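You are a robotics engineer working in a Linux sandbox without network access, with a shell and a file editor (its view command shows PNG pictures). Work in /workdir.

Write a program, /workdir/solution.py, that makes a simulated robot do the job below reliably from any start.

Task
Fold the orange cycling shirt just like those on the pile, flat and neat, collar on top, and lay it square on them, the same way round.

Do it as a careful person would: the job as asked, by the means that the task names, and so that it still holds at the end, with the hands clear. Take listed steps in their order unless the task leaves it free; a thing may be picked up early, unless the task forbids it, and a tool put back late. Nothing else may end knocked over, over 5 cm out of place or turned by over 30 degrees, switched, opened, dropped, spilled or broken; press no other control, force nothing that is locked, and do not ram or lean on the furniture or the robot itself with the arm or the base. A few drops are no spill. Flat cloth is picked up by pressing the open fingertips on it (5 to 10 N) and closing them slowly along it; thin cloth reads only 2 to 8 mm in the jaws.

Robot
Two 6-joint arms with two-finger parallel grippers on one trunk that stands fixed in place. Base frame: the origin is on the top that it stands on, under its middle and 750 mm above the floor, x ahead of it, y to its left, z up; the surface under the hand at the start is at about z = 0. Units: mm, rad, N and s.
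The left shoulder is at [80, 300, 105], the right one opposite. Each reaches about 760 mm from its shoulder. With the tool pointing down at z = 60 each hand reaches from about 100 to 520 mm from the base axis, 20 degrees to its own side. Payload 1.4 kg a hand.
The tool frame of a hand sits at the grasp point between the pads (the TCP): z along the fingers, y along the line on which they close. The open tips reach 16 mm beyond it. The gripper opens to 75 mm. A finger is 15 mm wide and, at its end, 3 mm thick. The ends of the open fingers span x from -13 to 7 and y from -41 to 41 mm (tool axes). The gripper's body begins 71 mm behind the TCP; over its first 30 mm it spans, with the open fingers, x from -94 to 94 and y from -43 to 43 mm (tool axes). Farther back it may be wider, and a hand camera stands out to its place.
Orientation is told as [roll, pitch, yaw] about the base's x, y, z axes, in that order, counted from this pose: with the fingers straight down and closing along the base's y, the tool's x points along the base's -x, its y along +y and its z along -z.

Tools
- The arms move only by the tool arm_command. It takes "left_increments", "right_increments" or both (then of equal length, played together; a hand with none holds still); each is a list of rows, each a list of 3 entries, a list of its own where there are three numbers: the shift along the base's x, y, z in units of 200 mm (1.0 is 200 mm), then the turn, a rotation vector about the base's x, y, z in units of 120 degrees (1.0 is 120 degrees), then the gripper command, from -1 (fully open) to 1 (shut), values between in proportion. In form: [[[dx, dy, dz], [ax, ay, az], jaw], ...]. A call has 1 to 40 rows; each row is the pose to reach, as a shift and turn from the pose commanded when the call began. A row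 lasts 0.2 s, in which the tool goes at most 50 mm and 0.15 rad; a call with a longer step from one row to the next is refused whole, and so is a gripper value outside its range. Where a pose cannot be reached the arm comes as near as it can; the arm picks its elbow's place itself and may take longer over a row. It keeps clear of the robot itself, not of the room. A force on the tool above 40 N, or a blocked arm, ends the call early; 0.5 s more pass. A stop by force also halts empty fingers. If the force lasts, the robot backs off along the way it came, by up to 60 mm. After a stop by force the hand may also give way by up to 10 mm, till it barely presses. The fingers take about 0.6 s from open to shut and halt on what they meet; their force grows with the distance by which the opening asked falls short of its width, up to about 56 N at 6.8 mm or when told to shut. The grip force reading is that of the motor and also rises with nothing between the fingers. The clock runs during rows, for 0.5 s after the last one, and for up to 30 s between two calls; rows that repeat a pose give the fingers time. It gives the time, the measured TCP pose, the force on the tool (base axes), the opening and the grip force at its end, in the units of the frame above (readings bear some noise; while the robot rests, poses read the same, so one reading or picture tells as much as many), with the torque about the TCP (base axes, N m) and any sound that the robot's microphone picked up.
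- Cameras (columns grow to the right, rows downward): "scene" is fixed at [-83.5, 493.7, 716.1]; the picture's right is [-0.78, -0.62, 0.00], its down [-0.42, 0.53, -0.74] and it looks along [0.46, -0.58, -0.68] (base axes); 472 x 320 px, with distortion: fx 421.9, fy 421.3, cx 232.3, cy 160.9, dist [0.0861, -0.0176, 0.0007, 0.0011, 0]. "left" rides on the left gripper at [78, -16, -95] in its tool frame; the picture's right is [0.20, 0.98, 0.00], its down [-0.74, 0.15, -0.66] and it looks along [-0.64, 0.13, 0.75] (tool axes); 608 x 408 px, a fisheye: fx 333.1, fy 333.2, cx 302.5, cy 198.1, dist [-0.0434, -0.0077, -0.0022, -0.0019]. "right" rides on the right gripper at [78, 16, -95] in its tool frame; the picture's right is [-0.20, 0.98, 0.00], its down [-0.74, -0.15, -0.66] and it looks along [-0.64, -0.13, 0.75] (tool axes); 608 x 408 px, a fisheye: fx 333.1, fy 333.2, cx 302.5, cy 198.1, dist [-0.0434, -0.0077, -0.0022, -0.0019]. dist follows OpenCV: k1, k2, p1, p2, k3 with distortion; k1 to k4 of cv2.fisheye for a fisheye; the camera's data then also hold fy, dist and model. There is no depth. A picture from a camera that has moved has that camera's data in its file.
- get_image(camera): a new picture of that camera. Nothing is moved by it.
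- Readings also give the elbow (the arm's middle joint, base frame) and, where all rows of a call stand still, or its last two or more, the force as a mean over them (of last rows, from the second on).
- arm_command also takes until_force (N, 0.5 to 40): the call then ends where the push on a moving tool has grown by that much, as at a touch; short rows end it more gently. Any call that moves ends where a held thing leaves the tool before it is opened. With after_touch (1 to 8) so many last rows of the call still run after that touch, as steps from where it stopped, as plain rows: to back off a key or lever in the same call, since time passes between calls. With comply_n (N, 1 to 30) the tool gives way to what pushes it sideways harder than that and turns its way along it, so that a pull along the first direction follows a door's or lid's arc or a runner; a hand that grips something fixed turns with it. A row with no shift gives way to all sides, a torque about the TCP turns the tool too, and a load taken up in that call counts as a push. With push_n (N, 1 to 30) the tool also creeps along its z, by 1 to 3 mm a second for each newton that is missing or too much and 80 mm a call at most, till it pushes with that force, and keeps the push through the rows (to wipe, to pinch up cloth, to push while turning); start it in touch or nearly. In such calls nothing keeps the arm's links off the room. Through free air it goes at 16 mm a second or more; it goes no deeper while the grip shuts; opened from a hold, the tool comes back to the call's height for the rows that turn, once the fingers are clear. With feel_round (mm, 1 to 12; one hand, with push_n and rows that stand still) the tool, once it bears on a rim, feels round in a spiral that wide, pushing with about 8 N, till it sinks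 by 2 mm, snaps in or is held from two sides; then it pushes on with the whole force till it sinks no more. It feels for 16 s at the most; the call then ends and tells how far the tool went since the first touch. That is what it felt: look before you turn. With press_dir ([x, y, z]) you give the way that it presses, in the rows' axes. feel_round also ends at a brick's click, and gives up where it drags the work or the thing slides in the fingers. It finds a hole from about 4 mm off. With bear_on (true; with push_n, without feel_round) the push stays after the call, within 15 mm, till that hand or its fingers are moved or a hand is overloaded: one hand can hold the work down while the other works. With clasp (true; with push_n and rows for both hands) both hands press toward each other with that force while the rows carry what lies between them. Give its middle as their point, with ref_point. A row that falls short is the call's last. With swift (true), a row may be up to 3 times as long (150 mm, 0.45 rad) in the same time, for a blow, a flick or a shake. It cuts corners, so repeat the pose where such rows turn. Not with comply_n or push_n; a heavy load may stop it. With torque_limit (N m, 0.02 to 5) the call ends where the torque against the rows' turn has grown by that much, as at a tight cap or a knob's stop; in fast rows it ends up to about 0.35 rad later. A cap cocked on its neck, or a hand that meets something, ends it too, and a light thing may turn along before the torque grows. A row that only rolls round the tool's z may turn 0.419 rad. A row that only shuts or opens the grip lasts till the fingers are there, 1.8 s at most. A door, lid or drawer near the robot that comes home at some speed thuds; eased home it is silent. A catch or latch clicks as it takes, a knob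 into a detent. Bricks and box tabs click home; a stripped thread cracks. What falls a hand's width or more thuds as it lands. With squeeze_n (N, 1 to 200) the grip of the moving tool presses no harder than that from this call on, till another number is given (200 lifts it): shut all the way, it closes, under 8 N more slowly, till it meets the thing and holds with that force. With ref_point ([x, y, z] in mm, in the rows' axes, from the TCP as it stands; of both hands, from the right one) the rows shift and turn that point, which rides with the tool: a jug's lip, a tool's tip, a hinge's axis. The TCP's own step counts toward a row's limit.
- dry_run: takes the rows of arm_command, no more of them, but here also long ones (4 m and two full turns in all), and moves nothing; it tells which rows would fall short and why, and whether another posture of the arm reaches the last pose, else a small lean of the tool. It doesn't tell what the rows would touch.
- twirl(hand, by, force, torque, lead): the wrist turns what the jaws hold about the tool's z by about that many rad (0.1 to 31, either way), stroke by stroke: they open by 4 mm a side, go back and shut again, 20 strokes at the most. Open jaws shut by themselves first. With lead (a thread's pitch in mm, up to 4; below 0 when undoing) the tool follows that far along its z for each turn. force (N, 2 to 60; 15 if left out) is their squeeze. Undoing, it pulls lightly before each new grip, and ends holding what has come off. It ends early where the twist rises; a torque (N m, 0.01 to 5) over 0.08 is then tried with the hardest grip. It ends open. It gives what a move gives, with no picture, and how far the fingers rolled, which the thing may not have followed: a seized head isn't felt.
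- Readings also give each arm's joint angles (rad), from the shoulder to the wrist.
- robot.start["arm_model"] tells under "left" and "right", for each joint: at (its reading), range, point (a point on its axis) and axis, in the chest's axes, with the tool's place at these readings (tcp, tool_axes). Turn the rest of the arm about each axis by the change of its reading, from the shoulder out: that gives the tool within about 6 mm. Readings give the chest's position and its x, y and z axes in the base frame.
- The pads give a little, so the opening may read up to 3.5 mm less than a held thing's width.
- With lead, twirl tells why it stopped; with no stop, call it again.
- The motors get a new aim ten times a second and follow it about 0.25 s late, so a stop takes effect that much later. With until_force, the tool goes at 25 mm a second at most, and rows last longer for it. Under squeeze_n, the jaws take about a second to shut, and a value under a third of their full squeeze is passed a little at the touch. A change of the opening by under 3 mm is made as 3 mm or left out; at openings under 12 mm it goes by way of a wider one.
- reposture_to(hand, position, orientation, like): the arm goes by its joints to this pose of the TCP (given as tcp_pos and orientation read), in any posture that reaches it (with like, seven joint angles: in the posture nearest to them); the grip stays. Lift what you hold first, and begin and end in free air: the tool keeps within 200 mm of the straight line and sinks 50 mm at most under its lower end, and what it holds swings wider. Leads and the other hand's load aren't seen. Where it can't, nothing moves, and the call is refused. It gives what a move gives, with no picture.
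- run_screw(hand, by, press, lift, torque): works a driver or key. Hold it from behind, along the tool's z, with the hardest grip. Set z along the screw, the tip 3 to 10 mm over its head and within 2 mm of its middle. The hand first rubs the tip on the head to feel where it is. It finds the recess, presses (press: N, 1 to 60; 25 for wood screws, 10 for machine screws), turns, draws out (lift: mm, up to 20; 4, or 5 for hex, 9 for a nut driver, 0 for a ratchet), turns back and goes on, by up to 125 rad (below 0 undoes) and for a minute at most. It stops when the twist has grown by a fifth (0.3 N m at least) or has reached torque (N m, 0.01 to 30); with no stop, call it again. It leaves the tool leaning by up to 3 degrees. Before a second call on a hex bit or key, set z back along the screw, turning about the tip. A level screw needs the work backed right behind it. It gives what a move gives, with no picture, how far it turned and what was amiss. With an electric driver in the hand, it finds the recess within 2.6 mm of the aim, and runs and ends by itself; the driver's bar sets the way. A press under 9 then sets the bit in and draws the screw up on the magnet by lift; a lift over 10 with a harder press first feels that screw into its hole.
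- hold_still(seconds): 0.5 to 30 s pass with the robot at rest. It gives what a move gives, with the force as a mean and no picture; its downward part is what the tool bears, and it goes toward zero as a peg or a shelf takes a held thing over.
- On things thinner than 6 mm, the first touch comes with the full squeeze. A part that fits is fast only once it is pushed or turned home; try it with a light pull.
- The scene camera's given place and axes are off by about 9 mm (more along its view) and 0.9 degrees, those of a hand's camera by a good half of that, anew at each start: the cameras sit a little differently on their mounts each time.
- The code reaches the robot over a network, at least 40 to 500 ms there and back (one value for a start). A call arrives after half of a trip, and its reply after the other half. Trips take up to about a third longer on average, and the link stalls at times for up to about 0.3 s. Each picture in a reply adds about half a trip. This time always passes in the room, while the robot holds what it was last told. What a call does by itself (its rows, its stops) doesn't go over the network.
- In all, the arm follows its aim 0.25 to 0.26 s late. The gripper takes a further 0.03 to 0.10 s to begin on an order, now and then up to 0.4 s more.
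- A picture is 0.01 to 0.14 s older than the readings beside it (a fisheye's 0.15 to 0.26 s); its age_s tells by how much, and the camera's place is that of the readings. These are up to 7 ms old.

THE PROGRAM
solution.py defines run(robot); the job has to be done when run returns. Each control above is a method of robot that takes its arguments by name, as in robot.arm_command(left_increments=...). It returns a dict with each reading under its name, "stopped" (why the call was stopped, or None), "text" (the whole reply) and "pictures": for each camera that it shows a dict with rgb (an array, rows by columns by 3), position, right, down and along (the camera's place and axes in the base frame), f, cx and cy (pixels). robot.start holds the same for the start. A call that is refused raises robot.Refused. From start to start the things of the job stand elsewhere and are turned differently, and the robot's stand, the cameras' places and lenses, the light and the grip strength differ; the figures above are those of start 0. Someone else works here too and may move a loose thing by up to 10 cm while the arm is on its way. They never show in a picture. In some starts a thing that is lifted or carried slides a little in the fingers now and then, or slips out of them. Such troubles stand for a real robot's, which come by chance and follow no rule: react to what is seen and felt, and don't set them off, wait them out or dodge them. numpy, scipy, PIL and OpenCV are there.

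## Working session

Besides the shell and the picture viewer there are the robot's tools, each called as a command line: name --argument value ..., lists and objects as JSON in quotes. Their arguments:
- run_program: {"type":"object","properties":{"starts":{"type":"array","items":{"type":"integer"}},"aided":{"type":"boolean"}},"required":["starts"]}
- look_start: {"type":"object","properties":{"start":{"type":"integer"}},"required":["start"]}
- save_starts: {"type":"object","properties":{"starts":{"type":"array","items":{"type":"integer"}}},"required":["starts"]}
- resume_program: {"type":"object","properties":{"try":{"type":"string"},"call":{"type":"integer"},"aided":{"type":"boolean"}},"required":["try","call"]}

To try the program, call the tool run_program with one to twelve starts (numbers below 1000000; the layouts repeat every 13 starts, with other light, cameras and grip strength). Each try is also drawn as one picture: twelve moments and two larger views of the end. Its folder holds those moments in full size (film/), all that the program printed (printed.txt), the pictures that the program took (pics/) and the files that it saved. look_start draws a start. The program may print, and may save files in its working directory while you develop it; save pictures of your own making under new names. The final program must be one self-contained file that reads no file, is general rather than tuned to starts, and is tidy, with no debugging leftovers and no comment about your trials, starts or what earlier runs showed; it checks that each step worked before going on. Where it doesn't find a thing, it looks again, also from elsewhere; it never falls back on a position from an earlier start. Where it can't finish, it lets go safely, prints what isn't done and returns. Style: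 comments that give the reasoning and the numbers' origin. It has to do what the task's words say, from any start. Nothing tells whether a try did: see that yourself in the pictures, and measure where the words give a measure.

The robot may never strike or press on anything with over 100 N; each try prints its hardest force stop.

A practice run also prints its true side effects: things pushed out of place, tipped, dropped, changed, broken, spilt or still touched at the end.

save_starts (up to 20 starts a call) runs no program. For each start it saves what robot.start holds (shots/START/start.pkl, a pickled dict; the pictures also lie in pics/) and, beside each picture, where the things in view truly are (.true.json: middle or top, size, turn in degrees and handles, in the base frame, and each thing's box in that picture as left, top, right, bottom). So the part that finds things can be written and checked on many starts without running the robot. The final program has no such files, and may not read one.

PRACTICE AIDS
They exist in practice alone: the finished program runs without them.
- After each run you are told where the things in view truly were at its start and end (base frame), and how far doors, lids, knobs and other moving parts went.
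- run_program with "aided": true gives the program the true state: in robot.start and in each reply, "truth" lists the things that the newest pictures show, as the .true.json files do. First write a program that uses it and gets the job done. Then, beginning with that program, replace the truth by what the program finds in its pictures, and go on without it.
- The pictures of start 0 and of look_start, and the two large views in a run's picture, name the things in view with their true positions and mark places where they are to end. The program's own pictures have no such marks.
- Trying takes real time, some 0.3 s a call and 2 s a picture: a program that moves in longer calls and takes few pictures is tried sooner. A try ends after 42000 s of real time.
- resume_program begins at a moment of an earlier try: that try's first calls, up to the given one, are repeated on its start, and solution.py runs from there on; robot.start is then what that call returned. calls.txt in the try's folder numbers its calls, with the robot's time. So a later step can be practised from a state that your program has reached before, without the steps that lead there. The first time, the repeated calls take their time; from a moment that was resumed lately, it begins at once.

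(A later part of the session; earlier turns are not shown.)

View /tmp/m1.png

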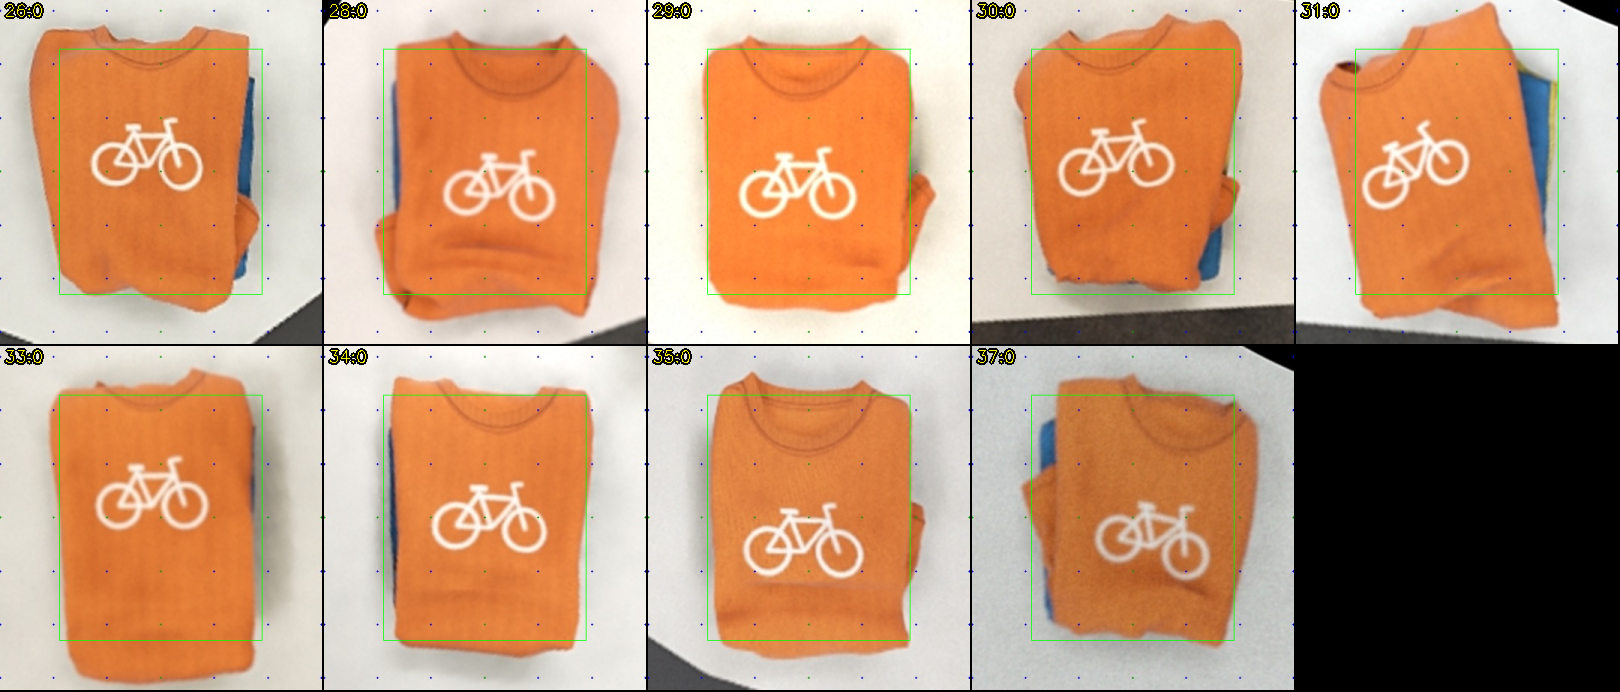

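View /tmp/m2.png

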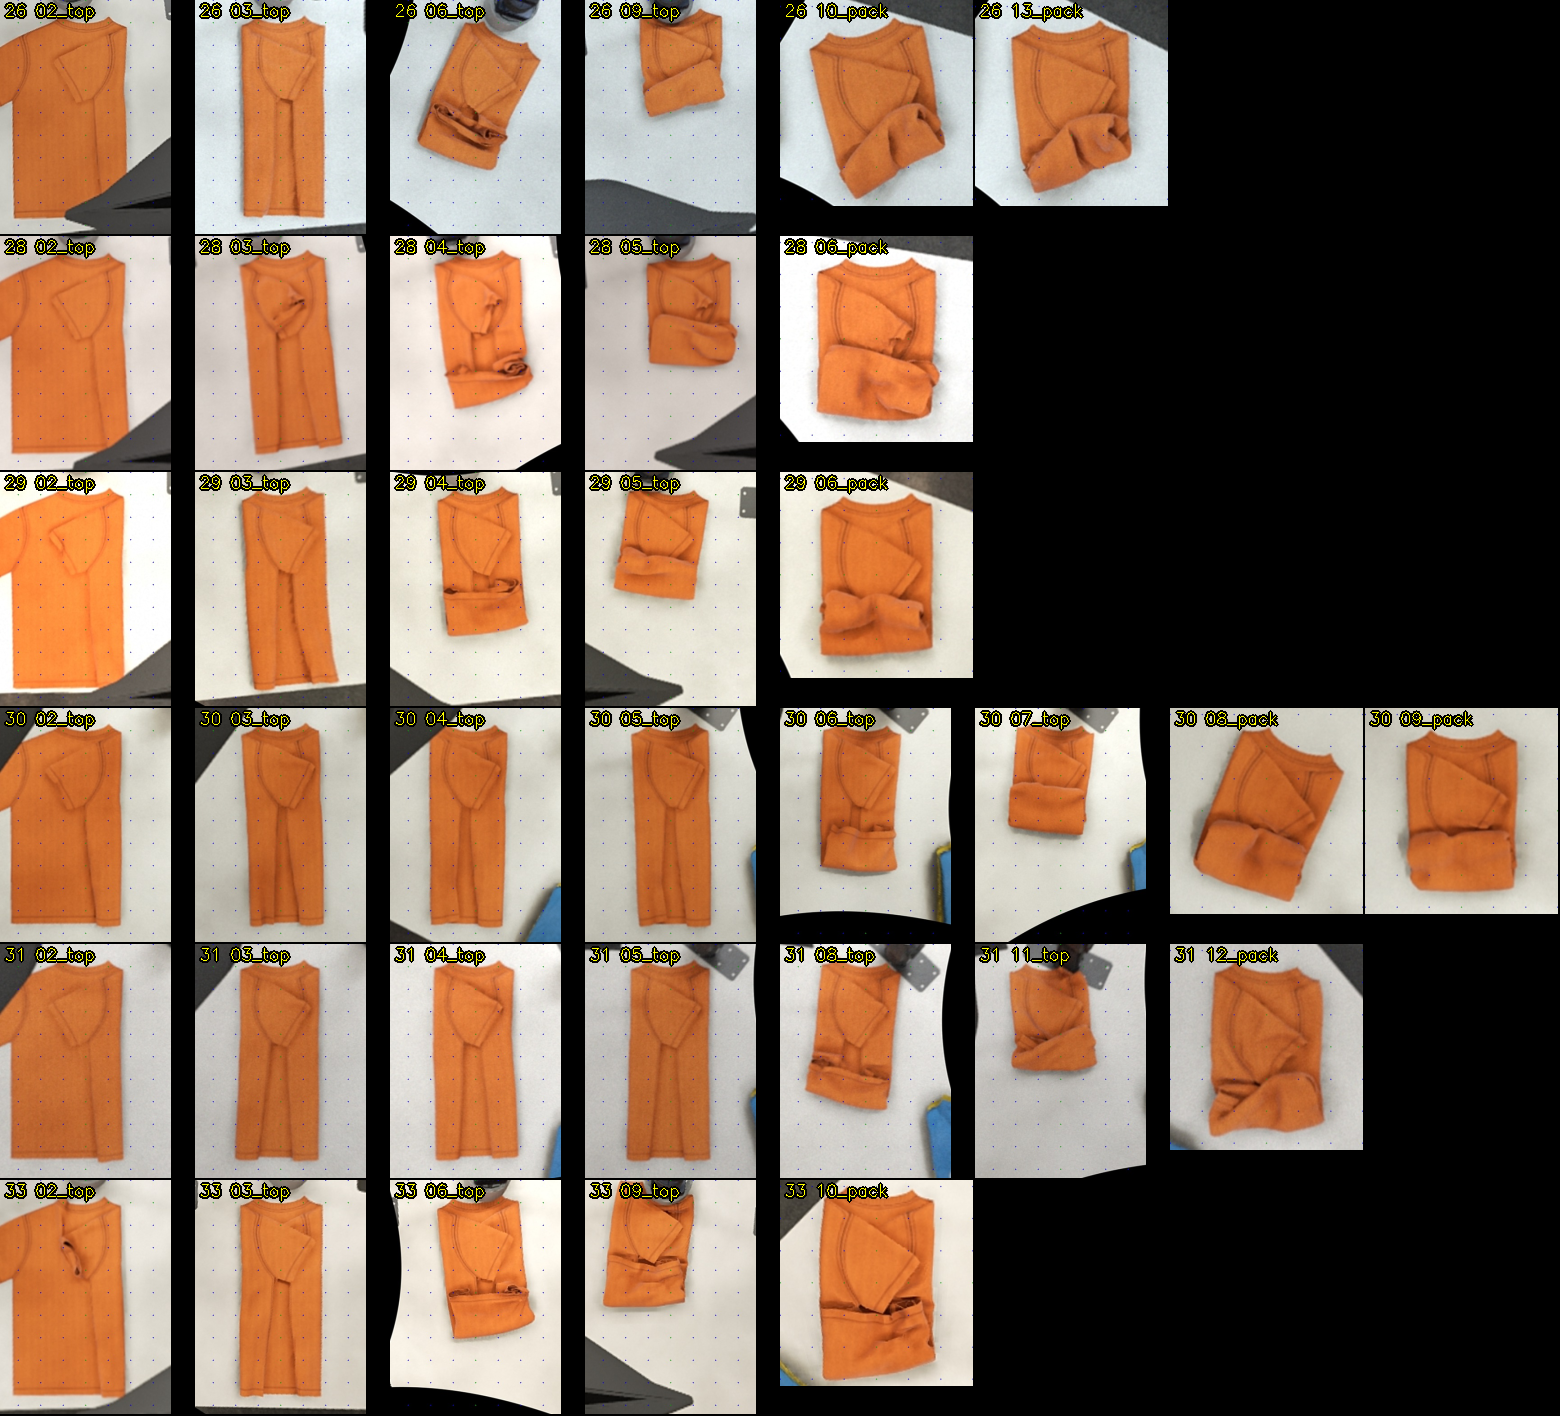

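View /tmp/m3.png

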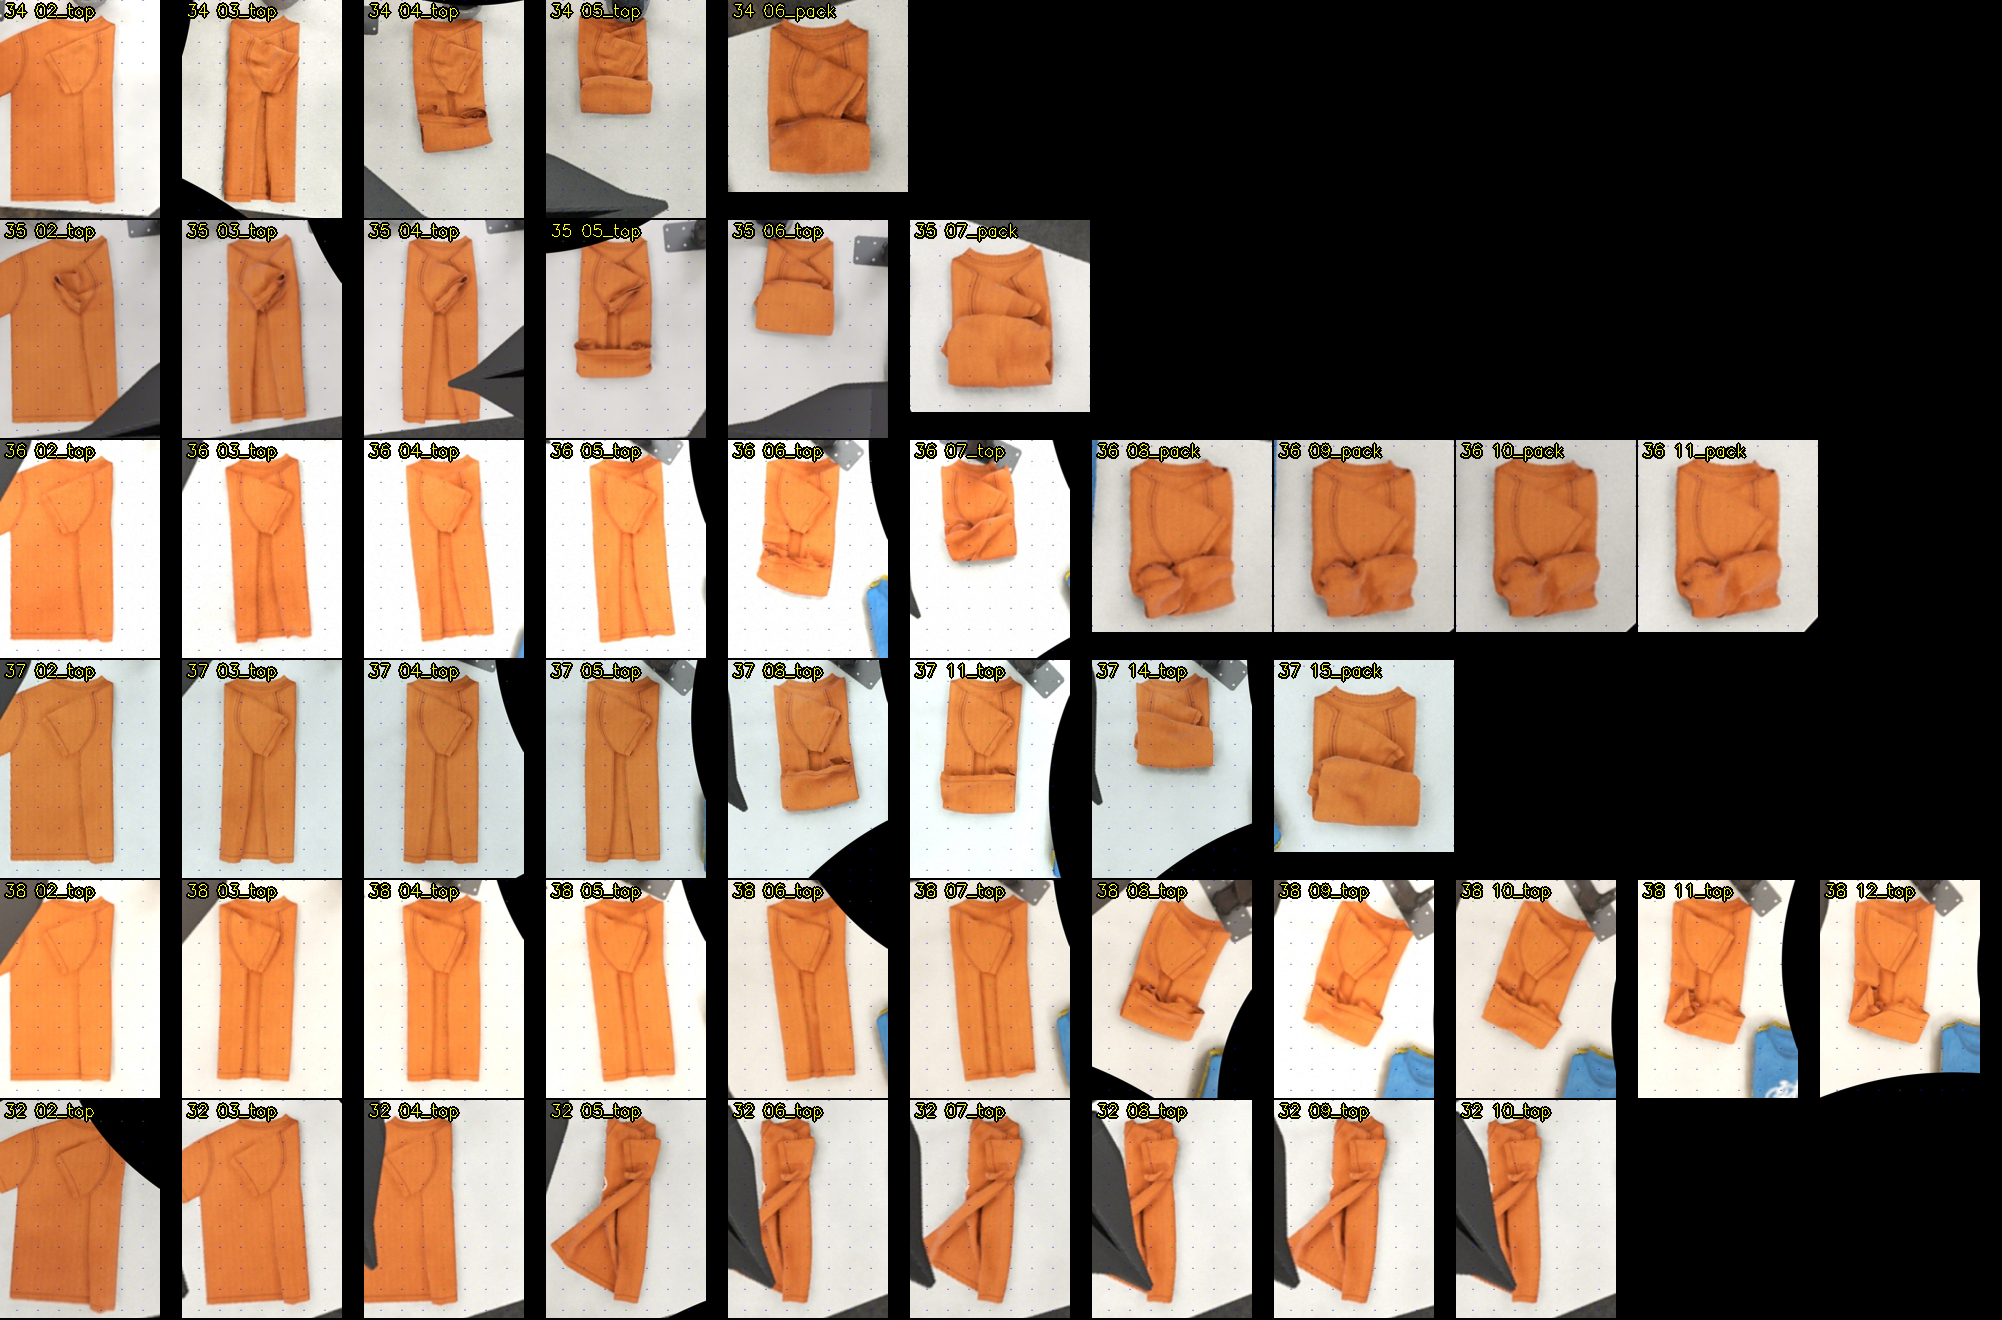

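```bash
cd /workdir; grep -h "^real" runs/020_*/log.txt | tr '\n' ' '; echo; grep -h "VARIANT" runs/01[0-6]*/log.txt | sort | uniq -c | cut -c1-170; for r in 011 012 013 014 015 016; do f=$(ls -d runs/${r}_* 2>/dev/null | head -1); [ -n "$f" ] && grep -o "lay_slope=[0-9.]*\|lay_back=[0-9.]*" $f/solution.py | tr '\n' ' '; echo $r; done; ls runs/01[2-9]*/v*lay_apex*S.jpg | head -40; ls runs | sed 's/_.*//' | uniq -c | tr '\n' ' '
```

```text
real 6118 real 5921 real 5855 real 5284 real 6023 real 1840 real 5988 real 5660 real 5946 real 6641 real 4799 real 6775 
      1 VARIANT {'close_rows': 12, 'back': 'side'}
      1 VARIANT {'close_rows': 12, 'inset': 16}
      1 VARIANT {'close_rows': 12, 'iron': 0, 'lay_slope': 0.6}
      1 VARIANT {'close_rows': 12, 'lay_back': 45, 'vh': 80}
      1 VARIANT {'close_rows': 12, 'lay_lean': 0.3, 'back': 'side', 'inset': 16}
      1 VARIANT {'fold_across': True, 'straighten': 22}
      1 VARIANT {'fold_across': True}
      1 VARIANT {'fold_inset': 26, 'stop': True}
      1 VARIANT {'fold_inset': 26}
      1 VARIANT {'half': 'hem', 'half_apex': 0.55, 'lay_slope': 0.5, 'fold_open': 36, 'fold_in': 4}
      1 VARIANT {'half': 'hem', 'half_z': 24, 'bulge': 35, 'sleeve_iron': 40}
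      1 VARIANT {'half': 'hem', 'roll_z': 90, 'swing': (0.1, 0.28, 0.5, 0.7, 0.88)}
      1 VARIANT {'half': 'hem'}
      1 VARIANT {'half_apex': 0.55, 'fold_open': 30, 'fold_in': 18, 'lay_slope': 0.5}
      1 VARIANT {'half_apex': 0.7, 'half_z': 16, 'vh': 84, 'swing': (0.1, 0.28, 0.5, 0.7, 0.88), 'swing_step': 48}
      1 VARIANT {'half_apex': 0.9, 'half_step': 45, 'fold_open': 36, 'fold_in': 4, 'lay_slope': 0.3}
      1 VARIANT {'half_apex': 0.9, 'lay_slope': 1, 'drop': 20, 'lay_iron': 30, 'sleeve_iron': 0}
      1 VARIANT {'half_in': 10, 'fold_open': 56, 'fold_in': 10, 'lay_step': 35, 'sleeve_iron': 0}
      1 VARIANT {'half_open': 22, 'half_in': 13, 'half_iron': 70, 'half_z': 16, 'fold_open': 44, 'fold_in': 24, 'half_short': 5}
      1 VARIANT {'half_open': 22, 'half_in': 6, 'drag_z': 60, 'swing': (0.2, 0.55, 0.88)}
      1 VARIANT {'half_short': 15}
      1 VARIANT {'hem_across': True, 'stop': True}
      1 VARIANT {'hem_across': True}
      1 VARIANT {'hem_first': (14, 14, 0.7), 'plough': 0, 'vh': 88, 'hem_dir': 45}
      1 VARIANT {'hem_first': (45, 18, 0), 'plough': 0, 'vh': 88, 'hem_half': 80, 'one_hand': 56}
      1 VARIANT {'hem_first': (70, 7, 0), 'plough': 0, 'vh': 88, 'tilt': 0}
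      1 VARIANT {'hem_first': (70, 7, 0), 'plough': 0, 'vh': 88}
      1 VARIANT {'hem_inset': 26, 'fold_inset': 14, 'stop': True}
      2 VARIANT {'hem_short': 36}
      1 VARIANT {'how': 'side', 'drag_z': 150, 'side_open': 56, 'half_short': 15}
      1 VARIANT {'how': 'side', 'drag_z': 80, 'side_open': 56, 'side_in': 2, 'half_z': 26}
      1 VARIANT {'how': 'side', 'half_apex': 0.9, 'half_step': 45}
      1 VARIANT {'iron': 0, 'lay_back': 10, 'pile_push': 14}
      1 VARIANT {'lay_back': 28}
      1 VARIANT {'lay_lean': 0.3, 'vh': 80}
      1 VARIANT {'plough': 0.2, 'vh': 60, 'bear': 240, 'close_rows': 0}
      1 VARIANT {'plough': 0.2, 'vh': 65, 'hem_dir': 0}
      1 VARIANT {'plough': 0.45, 'plough_z': 11, 'vh': 50, 'hem_dir': 0, 'tilt': 0}
      1 VARIANT {'plough': 0.8, 'vh': 65, 'hem_half': 78, 'one_hand': 56}
      1 VARIANT {'plough': 0.8, 'vh': 65}
      1 VARIANT {'stop': 1, 'half': 'hem', 'half_z': 16, 'roll_z': 150, 'vh': 84}
      1 VARIANT {'stop': 1, 'half': 'hem', 'swing': (0.2, 0.55, 0.88)}
      1 VARIANT {'stop': 1, 'half_apex': 0.35, 'half_iron': 70, 'half_short': 40, 'sleeve_iron': 40, 'swing': (0.2, 0.55, 0.88)}
      1 VARIANT {'stop': 1, 'half_open': 22, 'half_in': 6, 'half_step': 45, 'drag_z': 30, 'bulge': 10}
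      1 VARIANT {'stop': 1, 'half_z': 16, 'half_apex': 0.35, 'swing': (0.1, 0.28, 0.5, 0.7, 0.88), 'swing_step': 48}
      1 VARIANT {'stop': 1, 'half_z': 24, 'half_apex': 0.7, 'sleeve_iron': 0, 'swing': (0.1, 0.28, 0.5, 0.7, 0.88)}
      1 VARIANT {'stop': 1}
      1 VARIANT {'straighten': 8, 'fold_open': 56, 'fold_in': 12}
      1 VARIANT {'strip_press': 210, 'spread': 5}
      1 VARIANT {'strip_press': 285, 'fold_in': 14}
      1 VARIANT {'vh': 60, 'hem_half': 78, 'one_hand': 44}
      8 VARIANT {}
lay_back=25 lay_slope=0.85 lay_back=10 lay_back=45 lay_slope=.6 011
lay_back=15 lay_slope=0.85 012
013
014
lay_slope=0.85 lay_slope=.5 lay_slope=.5 lay_slope=1 lay_slope=.3 015
lay_slope=0.85 lay_back=10 lay_back=28 016
runs/013_start6/v16_lay_apexS.jpg
runs/013_start9/v16_lay_apexS.jpg
runs/015_start0/v10_lay_apexS.jpg
runs/015_start0/v12_lay_apexS.jpg
runs/015_start1/v08_lay_apexS.jpg
runs/015_start1/v10_lay_apexS.jpg
runs/015_start10/v10_lay_apexS.jpg
runs/015_start10/v12_lay_apexS.jpg
runs/015_start12/v10_lay_apexS.jpg
runs/015_start12/v12_lay_apexS.jpg
runs/015_start2/v08_lay_apexS.jpg
runs/015_start2/v10_lay_apexS.jpg
runs/015_start4/v10_lay_apexS.jpg
runs/015_start4/v12_lay_apexS.jpg
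runs/015_start5/v09_lay_apexS.jpg
runs/015_start5/v11_lay_apexS.jpg
runs/015_start7/v10_lay_apexS.jpg
runs/015_start7/v12_lay_apexS.jpg
runs/015_start9/v08_lay_apexS.jpg
runs/015_start9/v10_lay_apexS.jpg
runs/016_start0/v18_lay_apexS.jpg
runs/016_start1/v18_lay_apexS.jpg
runs/016_start1/v27_lay_apexS.jpg
runs/016_start10/v19_lay_apexS.jpg
runs/016_start11/v23_lay_apexS.jpg
runs/016_start2/v18_lay_apexS.jpg
runs/016_start2/v27_lay_apexS.jpg
runs/016_start3/v18_lay_apexS.jpg
runs/016_start5/v19_lay_apexS.jpg
runs/016_start6/v20_lay_apexS.jpg
runs/016_start8/v18_lay_apexS.jpg
runs/016_start8/v27_lay_apexS.jpg
runs/016_start9/v18_lay_apexS.jpg
      1 002       1 003       6 004       6 005      12 006      12 007       6 008       6 009      12 010       9 011      12 012      12 013       2 014      12 015      12 016      12 017      12 019      12 020 
```

```bash
cd /workdir; ls; ls old old/src19 src dev runs | head -150; wc -l src/* old/src19/* dev/*.py
```

```text
build.sh
dev
log.txt
old
pics
runs
shots
solution.py
src
start0
views.pkl
dev:
c1.py
c2.py
c3.py
cal.py
cal2.py
cal3.py
caldata.pkl
cloth.py
clr.py
clr2.py
clr3.py
clrfit.py
clrfit2.py
crop.py
e1.py
e2.py
e3.py
e4.py
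e5.py
e6.py
fake.py
finals.py
firstfinal.py
fk.sh
gaps.py
hooks.py
lib.py
m.png
m1.png
m2.png
m3.png
ma.png
map.py
map2.py
map3.py
mast.py
mast2.py
mb.png
mont.py
reach.py
recal.py
recal_all.py
search.py
show.py
summ.py
t.py
tcal.py
tpile.py
var.py
viz.py
x11.py

old:
hooks7.py
src10
src12
src13
src15
src16
src17
src19
src7

old/src19:
a_base.py
b_see.py
c_pile.py
d_job.py

runs:
002_start1
003_start1
004_start0
004_start1
004_start2
004_start3
004_start7
004_start8
005_start0
005_start11
005_start2
005_start4
005_start6
005_start9
006_start0
006_start1
006_start10
006_start11
006_start2
006_start3
006_start4
006_start5
006_start6
006_start7
006_start8
006_start9
007_start0
007_start1
007_start10
007_start11
007_start12
007_start2
007_start3
007_start4
007_start5
007_start7
007_start8
007_start9
008_start0
008_start1
008_start2
008_start4
008_start5
008_start7
009_start0
009_start1
009_start2
009_start3
009_start7
009_start8
010_start0
010_start1
010_start10
010_start11
010_start12
010_start2
010_start3
010_start4
010_start5
010_start6
010_start7
010_start8
011_start0
011_start1
011_start2
011_start3
011_start4
011_start5
011_start6
011_start7
011_start9
012_start0
012_start1
012_start10
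012_start12
012_start2
012_start3
012_start4
012_start5
   419 src/a_base.py
   224 src/b_see.py
   103 src/c_pile.py
   735 src/d_job.py
   400 old/src19/a_base.py
   224 old/src19/b_see.py
   103 old/src19/c_pile.py
   782 old/src19/d_job.py
    15 dev/c1.py
    11 dev/c2.py
    23 dev/c3.py
    45 dev/cal.py
    34 dev/cal2.py
    37 dev/cal3.py
    56 dev/cloth.py
    13 dev/clr.py
    55 dev/clr2.py
    22 dev/clr3.py
    42 dev/clrfit.py
     7 dev/clrfit2.py
     7 dev/crop.py
    22 dev/e1.py
    43 dev/e2.py
    37 dev/e3.py
   101 dev/e4.py
    50 dev/e5.py
    39 dev/e6.py
    83 dev/fake.py
    13 dev/finals.py
    11 dev/firstfinal.py
    14 dev/gaps.py
    85 dev/hooks.py
   233 dev/lib.py
    20 dev/map.py
    14 dev/map2.py
     7 dev/map3.py
    38 dev/mast.py
    20 dev/mast2.py
    11 dev/mont.py
    10 dev/reach.py
    36 dev/recal.py
     6 dev/recal_all.py
    13 dev/search.py
    11 dev/show.py
     8 dev/summ.py
     7 dev/t.py
    17 dev/tcal.py
    23 dev/tpile.py
     5 dev/var.py
    27 dev/viz.py
    71 dev/x11.py
  4432 total
```

```bash
cd /workdir; cat src/a_base.py
```

```text
import itertools

import cv2
import numpy as np
from scipy.ndimage import map_coordinates
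from scipy.optimize import least_squares
from scipy.spatial import cKDTree
from scipy.spatial.transform import Rotation

HANDS = ("left", "right")
DOWN = np.diag([-1.0, 1.0, -1.0])   # tool axes at orientation [0, 0, 0]
TIP = np.array([-3.0, 0.0, 16.0])   # middle of the fingertips in the tool frame
OPENING = 75.0
HELD_BACK = "the robot held the arm back"


class Trouble(Exception):
    """A step has failed in a way that the program cannot mend."""


def note(*words):
    pass


# ---------------------------------------------------------------- geometry

def unit(v):
    v = np.asarray(v, float)
    return v / (np.linalg.norm(v) + 1e-12)


def turn(vector):
    return Rotation.from_rotvec(vector).as_matrix()


def turn_vector(matrix):
    return Rotation.from_matrix(matrix).as_rotvec()


def bearing(v):
    return np.arctan2(v[1], v[0])


def toward(angle):
    return np.array([np.cos(angle), np.sin(angle)])


def wrap(angle):
    return (angle + np.pi) % (2 * np.pi) - np.pi


def at(xy, z):
    return np.array([xy[0], xy[1], z], float)


def normal(v):
    return np.array([-v[1], v[0]])


def limit(v, most):
    return v * min(1.0, most / (np.linalg.norm(v) + 1e-12))


class Frame:
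    """A garment's own axes on the table: u from collar to hem, v to the left of that."""

    def __init__(self, origin, angle):
        self.origin, self.angle = np.array(origin, float), float(angle)
        self.axes = np.array([toward(angle), toward(angle + np.pi / 2)])

    def world(self, uv):
        return self.origin + np.asarray(uv, float) @ self.axes

    def local(self, xy):
        return (np.asarray(xy, float) - self.origin) @ self.axes.T

    def moved(self, uv, by=0.0):
        return Frame(self.world(uv), self.angle + by)

    def seen(self, other):
        """The shift and turn that lead from this frame to the other."""
        return self.local(other.origin), wrap(other.angle - self.angle)

    def between(self, other, share, turned):
        return Frame(self.origin + (other.origin - self.origin) * share, self.angle + turned)


def edge_distance(points, polygon):
    """Distance of each point from an anticlockwise polygon, positive outside."""
    side = np.roll(polygon, -1, 0) - polygon
    d = points[:, None] - polygon
    t = np.clip((d * side).sum(-1) / (side * side).sum(-1), 0, 1)
    r = d - t[..., None] * side
    i = (r * r).sum(-1).argmin(1)
    r, side = r[np.arange(len(points)), i], side[i]
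    return np.hypot(*r.T) * np.sign(r[:, 0] * side[:, 1] - r[:, 1] * side[:, 0])


def box(length, width):
    return np.array([(-1, -1), (1, -1), (1, 1), (-1, 1)]) * [length / 2, width / 2]


def along_line(corners, step=4.0):
    """Evenly spaced points on a line through the given corners."""
    corners = np.asarray(corners, float)
    s = np.r_[0, np.cumsum(np.linalg.norm(np.diff(corners, axis=0), axis=1))]
    t = np.linspace(0, s[-1], max(2, int(s[-1] / step)))
    return np.c_[np.interp(t, s, corners[:, 0]), np.interp(t, s, corners[:, 1])]


# ---------------------------------------------------------------- the arms

def aim_at(xy, z, heading, lean=(0, 0)):
    """A goal for the fingertips: their place, the bearing along which they close and the way they point."""
    return at(xy, z), heading, unit(at(lean, -1))


class Arm:
    """One arm: its kinematics and the errors of its readings.

    Postures (q) are true joint angles, that is readings plus `offsets`; only `move`
    turns them into commands."""

    JOINTS = [0, 1, 3, 4, 5, 6]     # the third entry of the readings is no joint
    STIFFNESS = np.array([80, 80, 80, 10, 10, 10.0])    # N m per rad
    # Spheres that wrap the base, the upper arm, the forearm, the wrist and the hand, fitted to the
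    # places where dry_run reports that one arm meets the other. The hand's are given in tool axes.
    HAND = np.array([(-75, 0, -108), (-42, 52, -102), (-42, -52, -102), (88, 24, -112), (42, 15, -110), (-15, 0, -50.0), TIP])
    BODY = np.array([(x, y, -85.0) for x in (-90, -30, 30) for y in (-40, 40)])
    RADII = np.array([57, 55, 55, 55, 55, 45, 45, 32, 46, 33, 33, 14, 11, 11, 9, 8, 15, 5])

    def __init__(self, robot, hand):
        self.robot, self.hand, self.reading = robot, hand, robot.start
        self.other = self.pile = None
        self.side = 1 if hand == "left" else -1     # the arms are mirror images
        model = robot.start["arm_model"][hand]
        chest = np.array(robot.start["chest position"], float)
        self.q0 = np.array(model["at"])[self.JOINTS]
        self.points = np.array(model["point"])[self.JOINTS] + chest
        self.axes = np.array([unit(a) for a in np.array(model["axis"])[self.JOINTS]])
        self.cross = np.array([np.cross(np.eye(3), a) for a in self.axes])
        self.tcp0 = np.array(model["tcp"]) + chest
        self.tool0 = Rotation.from_matrix(np.array(model["tool_axes"]).T).as_matrix()
        self.base = self.points[0, :2]
        ranges = np.array(model["range"])[self.JOINTS]
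        self.low, self.high = ranges[:, 0] + 0.08, ranges[:, 1] - 0.08
        self.low[2] = 0.75          # a nearly straight arm follows its aim badly
        if hand == "right":
            self.low[0] = -0.36     # a bicycle's handlebar overhangs the table beside this elbow
        self.offsets = np.zeros(6)
        self.rest = np.array([max(-0.5, self.low[0] + 0.15), -0.1, 1.5, 1.3, np.pi / 2, 0.0])
        self.resting_spheres = self.spheres(*self.chain(self.rest))
        self.mount = np.zeros(6)    # the camera's turn and shift on its mount, in tool axes
        self.aim, self.opening = self.read_pose(), OPENING
        picture = robot.start["pictures"][hand]
        place, tool = self.aim
        self.lens = {k: v for k, v in picture.items() if k != "rgb"}
        self.camera = tool.T @ (picture["position"] - place)
        self.camera_axes = np.array([picture["right"], picture["down"], picture["along"]]) @ tool

    def read(self, what):
        return np.array(self.reading[f"{self.hand}_{what}"], float)

    def read_pose(self):
        return self.read("tcp_pos"), Rotation.from_euler("xyz", self.read("orientation")).as_matrix() @ DOWN

    def posture(self):
        return self.read("joint angles")[self.JOINTS] + self.offsets

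    def reach(self, xy):
        return np.linalg.norm(np.asarray(xy) - self.base, axis=-1)

    def chain(self, q):
        """TCP, tool axes, and a point and the axis of each joint."""
        R, t, points, axes = np.eye(3), np.zeros(3), [], []
        for point, axis, K, d in zip(self.points, self.axes, self.cross, q - self.q0):
            points.append(R @ point + t)
            axes.append(R @ axis)
            step = np.eye(3) + np.sin(d) * K + (1 - np.cos(d)) * K @ K
            t, R = t + R @ (point - step @ point), R @ step
        return R @ self.tcp0 + t, R @ self.tool0, np.array(points), np.array(axes)

    def tip(self, q=None):
        place, tool = self.chain(self.posture() if q is None else q)[:2]
        return place + tool @ TIP, tool

    def lowest(self, q=None):
        """The height of the fingertips' lower corner: they are 20 mm wide."""
        tip, tool = self.tip(q)
        return tip[2] - 10 * abs(tool[2, 0])

    def spheres(self, place, tool, points, axes):
        shoulder, elbow, forearm, wrist = points[1:5]
        ahead, outward = unit(forearm - elbow), self.side * axes[4]
        crank = elbow + 89 * np.cross(ahead, axes[2])
        return np.vstack([at(self.base, 40), np.linspace(shoulder, elbow, 4), crank, (crank + forearm) / 2 - 35 * ahead,
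                          forearm - 70 * ahead, (2 * forearm + wrist) / 3, wrist + 31 * outward, wrist - 38 * outward,
                          place + self.HAND * [1, -self.side, 1] @ tool.T])

    def guarded(self, q):
        """The spheres where the robot's own collision guard, which goes by the readings, has them."""
        return self.spheres(*self.chain(q - self.offsets))

    def misfit(self, q, goal, level):
        """How badly a posture meets a goal, and the middles of the arm's spheres.

        The place counts most; the fingers point as asked where reach and room allow. `level`
        keeps both tips equally high, or as unequally as the goal has them, as a pinch needs."""
        place, tool, points, axes = self.chain(q)
        elbow, spheres = points[2], self.spheres(place, tool, points, axes)
        body = place + np.vstack([self.BODY, self.camera]) @ tool.T
        # The hand and the wrist stay well over what the fingertips touch, and over the pile.
        parts = np.vstack([body, spheres[5:11] - np.outer(self.RADII[5:11], [0, 0, 1])])
        floor = min(goal[0][2], 60) + 48
        if self.pile:
            floor = np.maximum(floor, (self.pile.height + 30) * np.clip((70 - self.pile.distance(parts[:, :2])) / 35, 0, 1))
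        # Clearances from the arm's base, the mast's wide foot and its pole at which dry_run finds
        # the way free, plus 10 mm.
        crowding = [*(112 - self.reach(body[:, :2])), *(76 - np.hypot(np.hypot(*body[:, :2].T), np.maximum(body[:, 2] - 105, 0))),
                    (30 + self.RADII - np.hypot(*spheres[:, :2].T)).max(), (floor - parts[:, 2]).max()]
        # The elbow stays over the table, clear of the room behind it.
        crowding += [0.5 * max(0, abs(elbow[1]) - 260) - 30 - elbow[0]]
        slope = np.clip(goal[2][:2] @ toward(goal[1]), -0.2, 0.2)
        return np.r_[3 * (place + tool @ TIP - goal[0]), 40 * wrap(bearing(tool[:, 1]) - goal[1]), (40 if level else 20) * (tool[:, 2] - goal[2]),
                     (150 if level else 0) * (tool[2, 1] - slope), np.maximum(crowding, 0)], spheres

    def guess(self, goal):
        azimuth = bearing(goal[0][:2] - self.base)
        return np.r_[-self.side * azimuth, self.q0[1:5], -self.side * wrap(azimuth + np.pi / 2 - goal[1])]

    def pressed(self, q, newtons):
        """The aim that makes the soft joints press the fingertips straight down from posture q."""
        _, _, points, axes = self.chain(q)
        torques = np.cross(axes, self.tip(q)[0] - points)[:, 2] * -newtons / 1000
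        return q + torques / self.STIFFNESS

    def aimed_posture(self):
        q = self.posture() - self.offsets
        for _ in range(6):
            place, tool, points, axes = self.chain(q)
            J = np.vstack([np.cross(axes, place - points).T, 200 * axes.T])
            error = np.r_[self.aim[0] - place, 200 * turn_vector(self.aim[1] @ tool.T)]
            q = q + np.linalg.solve(J.T @ J + 10 * np.eye(6), J.T @ error)
        return q + self.offsets

    def row_count(self, a, b, step, swing):
        """How many rows lead from posture a to b, each of `step` mm and `swing` rad at most."""
        poses = [self.chain(a + (b - a) * f)[:2] for f in np.linspace(0, 1, 9)]
        return int(np.ceil(8 * max(max(np.linalg.norm(p[0] - o[0]) / step, np.linalg.norm(turn_vector(p[1] @ o[1].T)) / swing)
                                   for o, p in zip(poses, poses[1:]))))

    def clearance(self, way):
        """The least gap to the other arm, as that stands now, on a way through these postures."""
        other = self.other.guarded(self.other.posture())
        return min(gaps(self.guarded(q), other).min() for a, b in zip(way, way[1:]) for q in np.linspace(a, b, 13)[1:])

    def free_way(self, goal):
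        """Straight, or else round the other arm by the best of some detours, outward or upward."""
        now = self.posture()
        ways = [[now, goal]]
        if self.clearance(ways[0]) < 30:
            for q in (now, goal):
                swung = np.r_[max(q[0] - 0.35, min(q[0], -0.2)), q[1:]]
                moved = [shifted({self: q}, [x, self.side * y, z])[self] for x, y, z in ((0, 70, 30), (60, 50, 30), (0, 40, 90), (0, 170, 30))]
                ways += [[now, via, goal] for via in [swung] + moved]
        return max(ways, key=lambda way: min(self.clearance(way), 30))[1:]

    def travel(self, goal, opening=None):
        """A quick move through free air. Such rows cut corners, so the last posture is repeated."""
        for _ in range(3):
            stopped = move({self: self.free_way(goal) + [goal]}, 125, opening, swift=True)
            if stopped != HELD_BACK:
                break
            # Halfway to its rest the arm is clear of its joints' ends and of the other arm.
            move({self: [(self.posture() + self.rest) / 2]}, 45)
        if stopped:
            raise Trouble(f"the {self.hand} arm was stopped on its way ({stopped})")

    def park(self):
        """Drawn up and swung outward, out of the other arm's way and view."""
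        if np.abs(self.posture() - self.rest).max() > 0.2:
            self.travel(self.rest)

    def view_posture(self, points, side=0):
        """The high posture whose camera sees the points best. The wrist is rolled far over, to
        either `side`, since only then the camera looks down past the fingers."""
        free = free_field(self.hand, 14)
        best, now = None, self.posture()
        swings = np.arange(max(-1.0, self.low[0] + 0.1), 1.6, 0.06)
        c, s = np.cos(swings)[:, None], -self.side * np.sin(swings)[:, None]
        x, y = (points - self.base).T
        swung = np.stack([c * x + s * y + self.base[0], c * y - s * x + self.base[1], 0 * c * x], -1)
        for shoulder, elbow in ((-0.15, 0.95), (0.0, 0.9), (0.25, 0.78), (0.1, 1.1), (0.5, 0.78)):
            for yaw, roll in ((0.55, 1.3), (0.35, 1.6), (0.3, 1.9), (0.1, 1.95), (-0.1, 1.95)):
                for way in (side,) if side else (1, -1):
                    q = np.array([0, shoulder, elbow, 1.43, np.pi / 2 - way * yaw, way * roll])
                    place, tool = self.chain(q)[:2]
                    eye = place + tool @ self.camera
                    seen = pick(free, project(self.lens, (swung - eye) @ tool @ self.camera_axes.T))
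                    steep = (eye[2] / np.linalg.norm(swung - eye, axis=-1)).min(1)
                    score = 4 * seen.mean(1) + steep - 0.015 * abs(q[5] - now[5])
                    for hand_part in (eye, place + tool @ [44, 0, -165.0]):
                        dx, dy = hand_part[:2] - self.base
                        ahead = self.base[0] + c[:, 0] * dx - s[:, 0] * dy
                        score -= ahead < 170        # keeps the hand well ahead of the mast
                    if not best or score.max() > best[0]:
                        best = score.max(), np.r_[swings[score.argmax()], q[1:]]
        return np.clip(best[1], self.low + self.offsets, self.high + self.offsets)

    def picture(self):
        return View(self.robot.get_image(camera=self.hand)["pictures"][self.hand], self)

    def look(self, points, side=0):
        self.travel(self.view_posture(np.asarray(points, float), side), opening=0)
        return self.picture()


def gaps(left, right):
    return np.linalg.norm(left[:, None] - right, axis=-1) - Arm.RADII[:, None] - Arm.RADII


def solve(goals, near, level, steady=12):
    """The postures, for one arm or both, that best meet their goals, and what is left of the misfit."""
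    arms = list(goals)
    misread = [arm.guarded(near[arm]) - arm.spheres(*arm.chain(near[arm])) for arm in arms]

    def misfit(x):
        errors, spheres = zip(*(arm.misfit(q, goals[arm], level) for arm, q in zip(arms, x.reshape(-1, 6))))
        guarded = np.add(spheres, misread)
        if len(arms) == 2:
            # The spheres fit to 15 mm, and each arm may stray by nearly 10.
            # Staying near the last postures keeps the way from there clear as well.
            gap = np.minimum(gaps(*guarded), gaps(*spheres) + 10)
            errors += (np.maximum((40 if level else 35) - gap, 0).ravel(), steady * (x - first))
        else:
            errors += ([max(32 - gaps(guarded[0], arms[0].other.resting_spheres).min(), 0)],)
        return np.concatenate(errors)

    low, high, first = (np.concatenate(x) for x in zip(*((arm.low + arm.offsets, arm.high + arm.offsets, near[arm]) for arm in arms)))
    fit = least_squares(misfit, np.clip(first, low + 1e-3, high - 1e-3), bounds=(low, high), ftol=1e-4, xtol=1e-4, max_nfev=40)
    return dict(zip(arms, fit.x.reshape(-1, 6))), np.sqrt(2 * fit.cost)


def shifted(postures, by, level=False):
    """The postures with the fingertips moved by so much (all alike, or a row for each arm) and the
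    hands turned no more than they must."""
    goals = {}
    for (arm, q), step in zip(postures.items(), np.broadcast_to(by, (len(postures), 3))):
        tip, tool = arm.tip(q)
        goals[arm] = tip + step, bearing(tool[:, 1]), tool[:, 2]
    return solve(goals, postures, level)[0]


def through(*steps):
    """The ways that lead through these postures."""
    return {arm: [step[arm] for step in steps] for arm in steps[0]}


def plan(ways, level=1):
    """Each arm's postures through its goals, the first `level` of them level, with the jaws
    whichever way round suits the whole way best. Also gives the worst misfit."""
    best = None
    for flips in itertools.product((0, np.pi), repeat=len(ways)):
        steps, worst = [], 0
        for i, step in enumerate(zip(*ways.values())):
            goals = {arm: (tip, heading + flip, pointing) for arm, flip, (tip, heading, pointing) in zip(ways, flips, step)}
            near = steps[-1] if steps else {arm: solve({arm: goal}, {arm: arm.guess(goal)}, True)[0][arm] for arm, goal in goals.items()}
            postures, cost = solve(goals, near, i < level, 12 if steps else 0)
            steps.append(postures)
            worst = max(worst, cost * (1.5 if i < level else 1))
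            if best and worst > best[1]:
                break
        else:
            best = through(*steps), worst
    return best


def move(ways, step, opening=None, touching=False, swift=False):
    """Leads one arm or both through their postures, in time with each other and in rows of `step` mm
    at most. `opening` may be a list, with one for each posture. Returns why the robot stopped, or None."""
    arms = list(ways)
    now = [arm.aimed_posture() for arm in arms]
    openings = np.broadcast_to(arms[0].opening if opening is None else opening, len(ways[arms[0]]))
    jaws, rows = arms[0].opening if np.ndim(opening) else openings[0], []
    for goals, wanted in zip(zip(*ways.values()), openings):
        n = max(1, *(arm.row_count(a, b, step, 0.39 if swift else 0.13) for arm, a, b in zip(arms, now, goals)))
        rows += [([a + (b - a) * i / n for a, b in zip(now, goals)], jaws + (wanted - jaws) * i / n) for i in range(1, n + 1)]
        now, jaws = goals, wanted
    for first in range(0, len(rows), 40):
        increments, aims = {arm.hand + "_increments": [] for arm in arms}, {}
        for postures, jaws in rows[first:first + 40]:
            for arm, q in zip(arms, postures):
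                place, tool = aims[arm] = arm.chain(q - arm.offsets)[:2]
                increments[arm.hand + "_increments"].append(
                    [((place - arm.aim[0]) / 200).tolist(), (turn_vector(tool @ arm.aim[1].T) / np.radians(120)).tolist(),
                     float(np.clip(1 - 2 * jaws / OPENING, -1, 1))])
        try:
            reading = arms[0].robot.arm_command(**increments, swift=swift)
        except arms[0].robot.Refused as refusal:
            return str(refusal)
        stopped = reading["stopped"]
        for arm, (place, tool) in aims.items():
            arm.reading, arm.opening = reading, jaws
            got, got_tool = arm.read_pose()
            note("moved", arm, rows, (place, tool), swift)
            if reading["stopped"]:
                arm.aim = got, got_tool
            elif touching:
                arm.aim = place, tool
            else:
                # Joint friction explains so many mm and rad, and more with cloth in tow. Beyond
                # that the robot has moved its aim, at a stop or to keep the arm clear of itself.
                play, angle = (np.array([6, 6, 11]), 0.03) if swift else (15, 0.06)
                arm.aim = got + np.clip(place - got, -play, play), turn(limit(turn_vector(tool @ got_tool.T), angle)) @ got_tool
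                if np.linalg.norm(place - got) > 40:
                    stopped = stopped or HELD_BACK
        if stopped:
            return stopped
    return None
```

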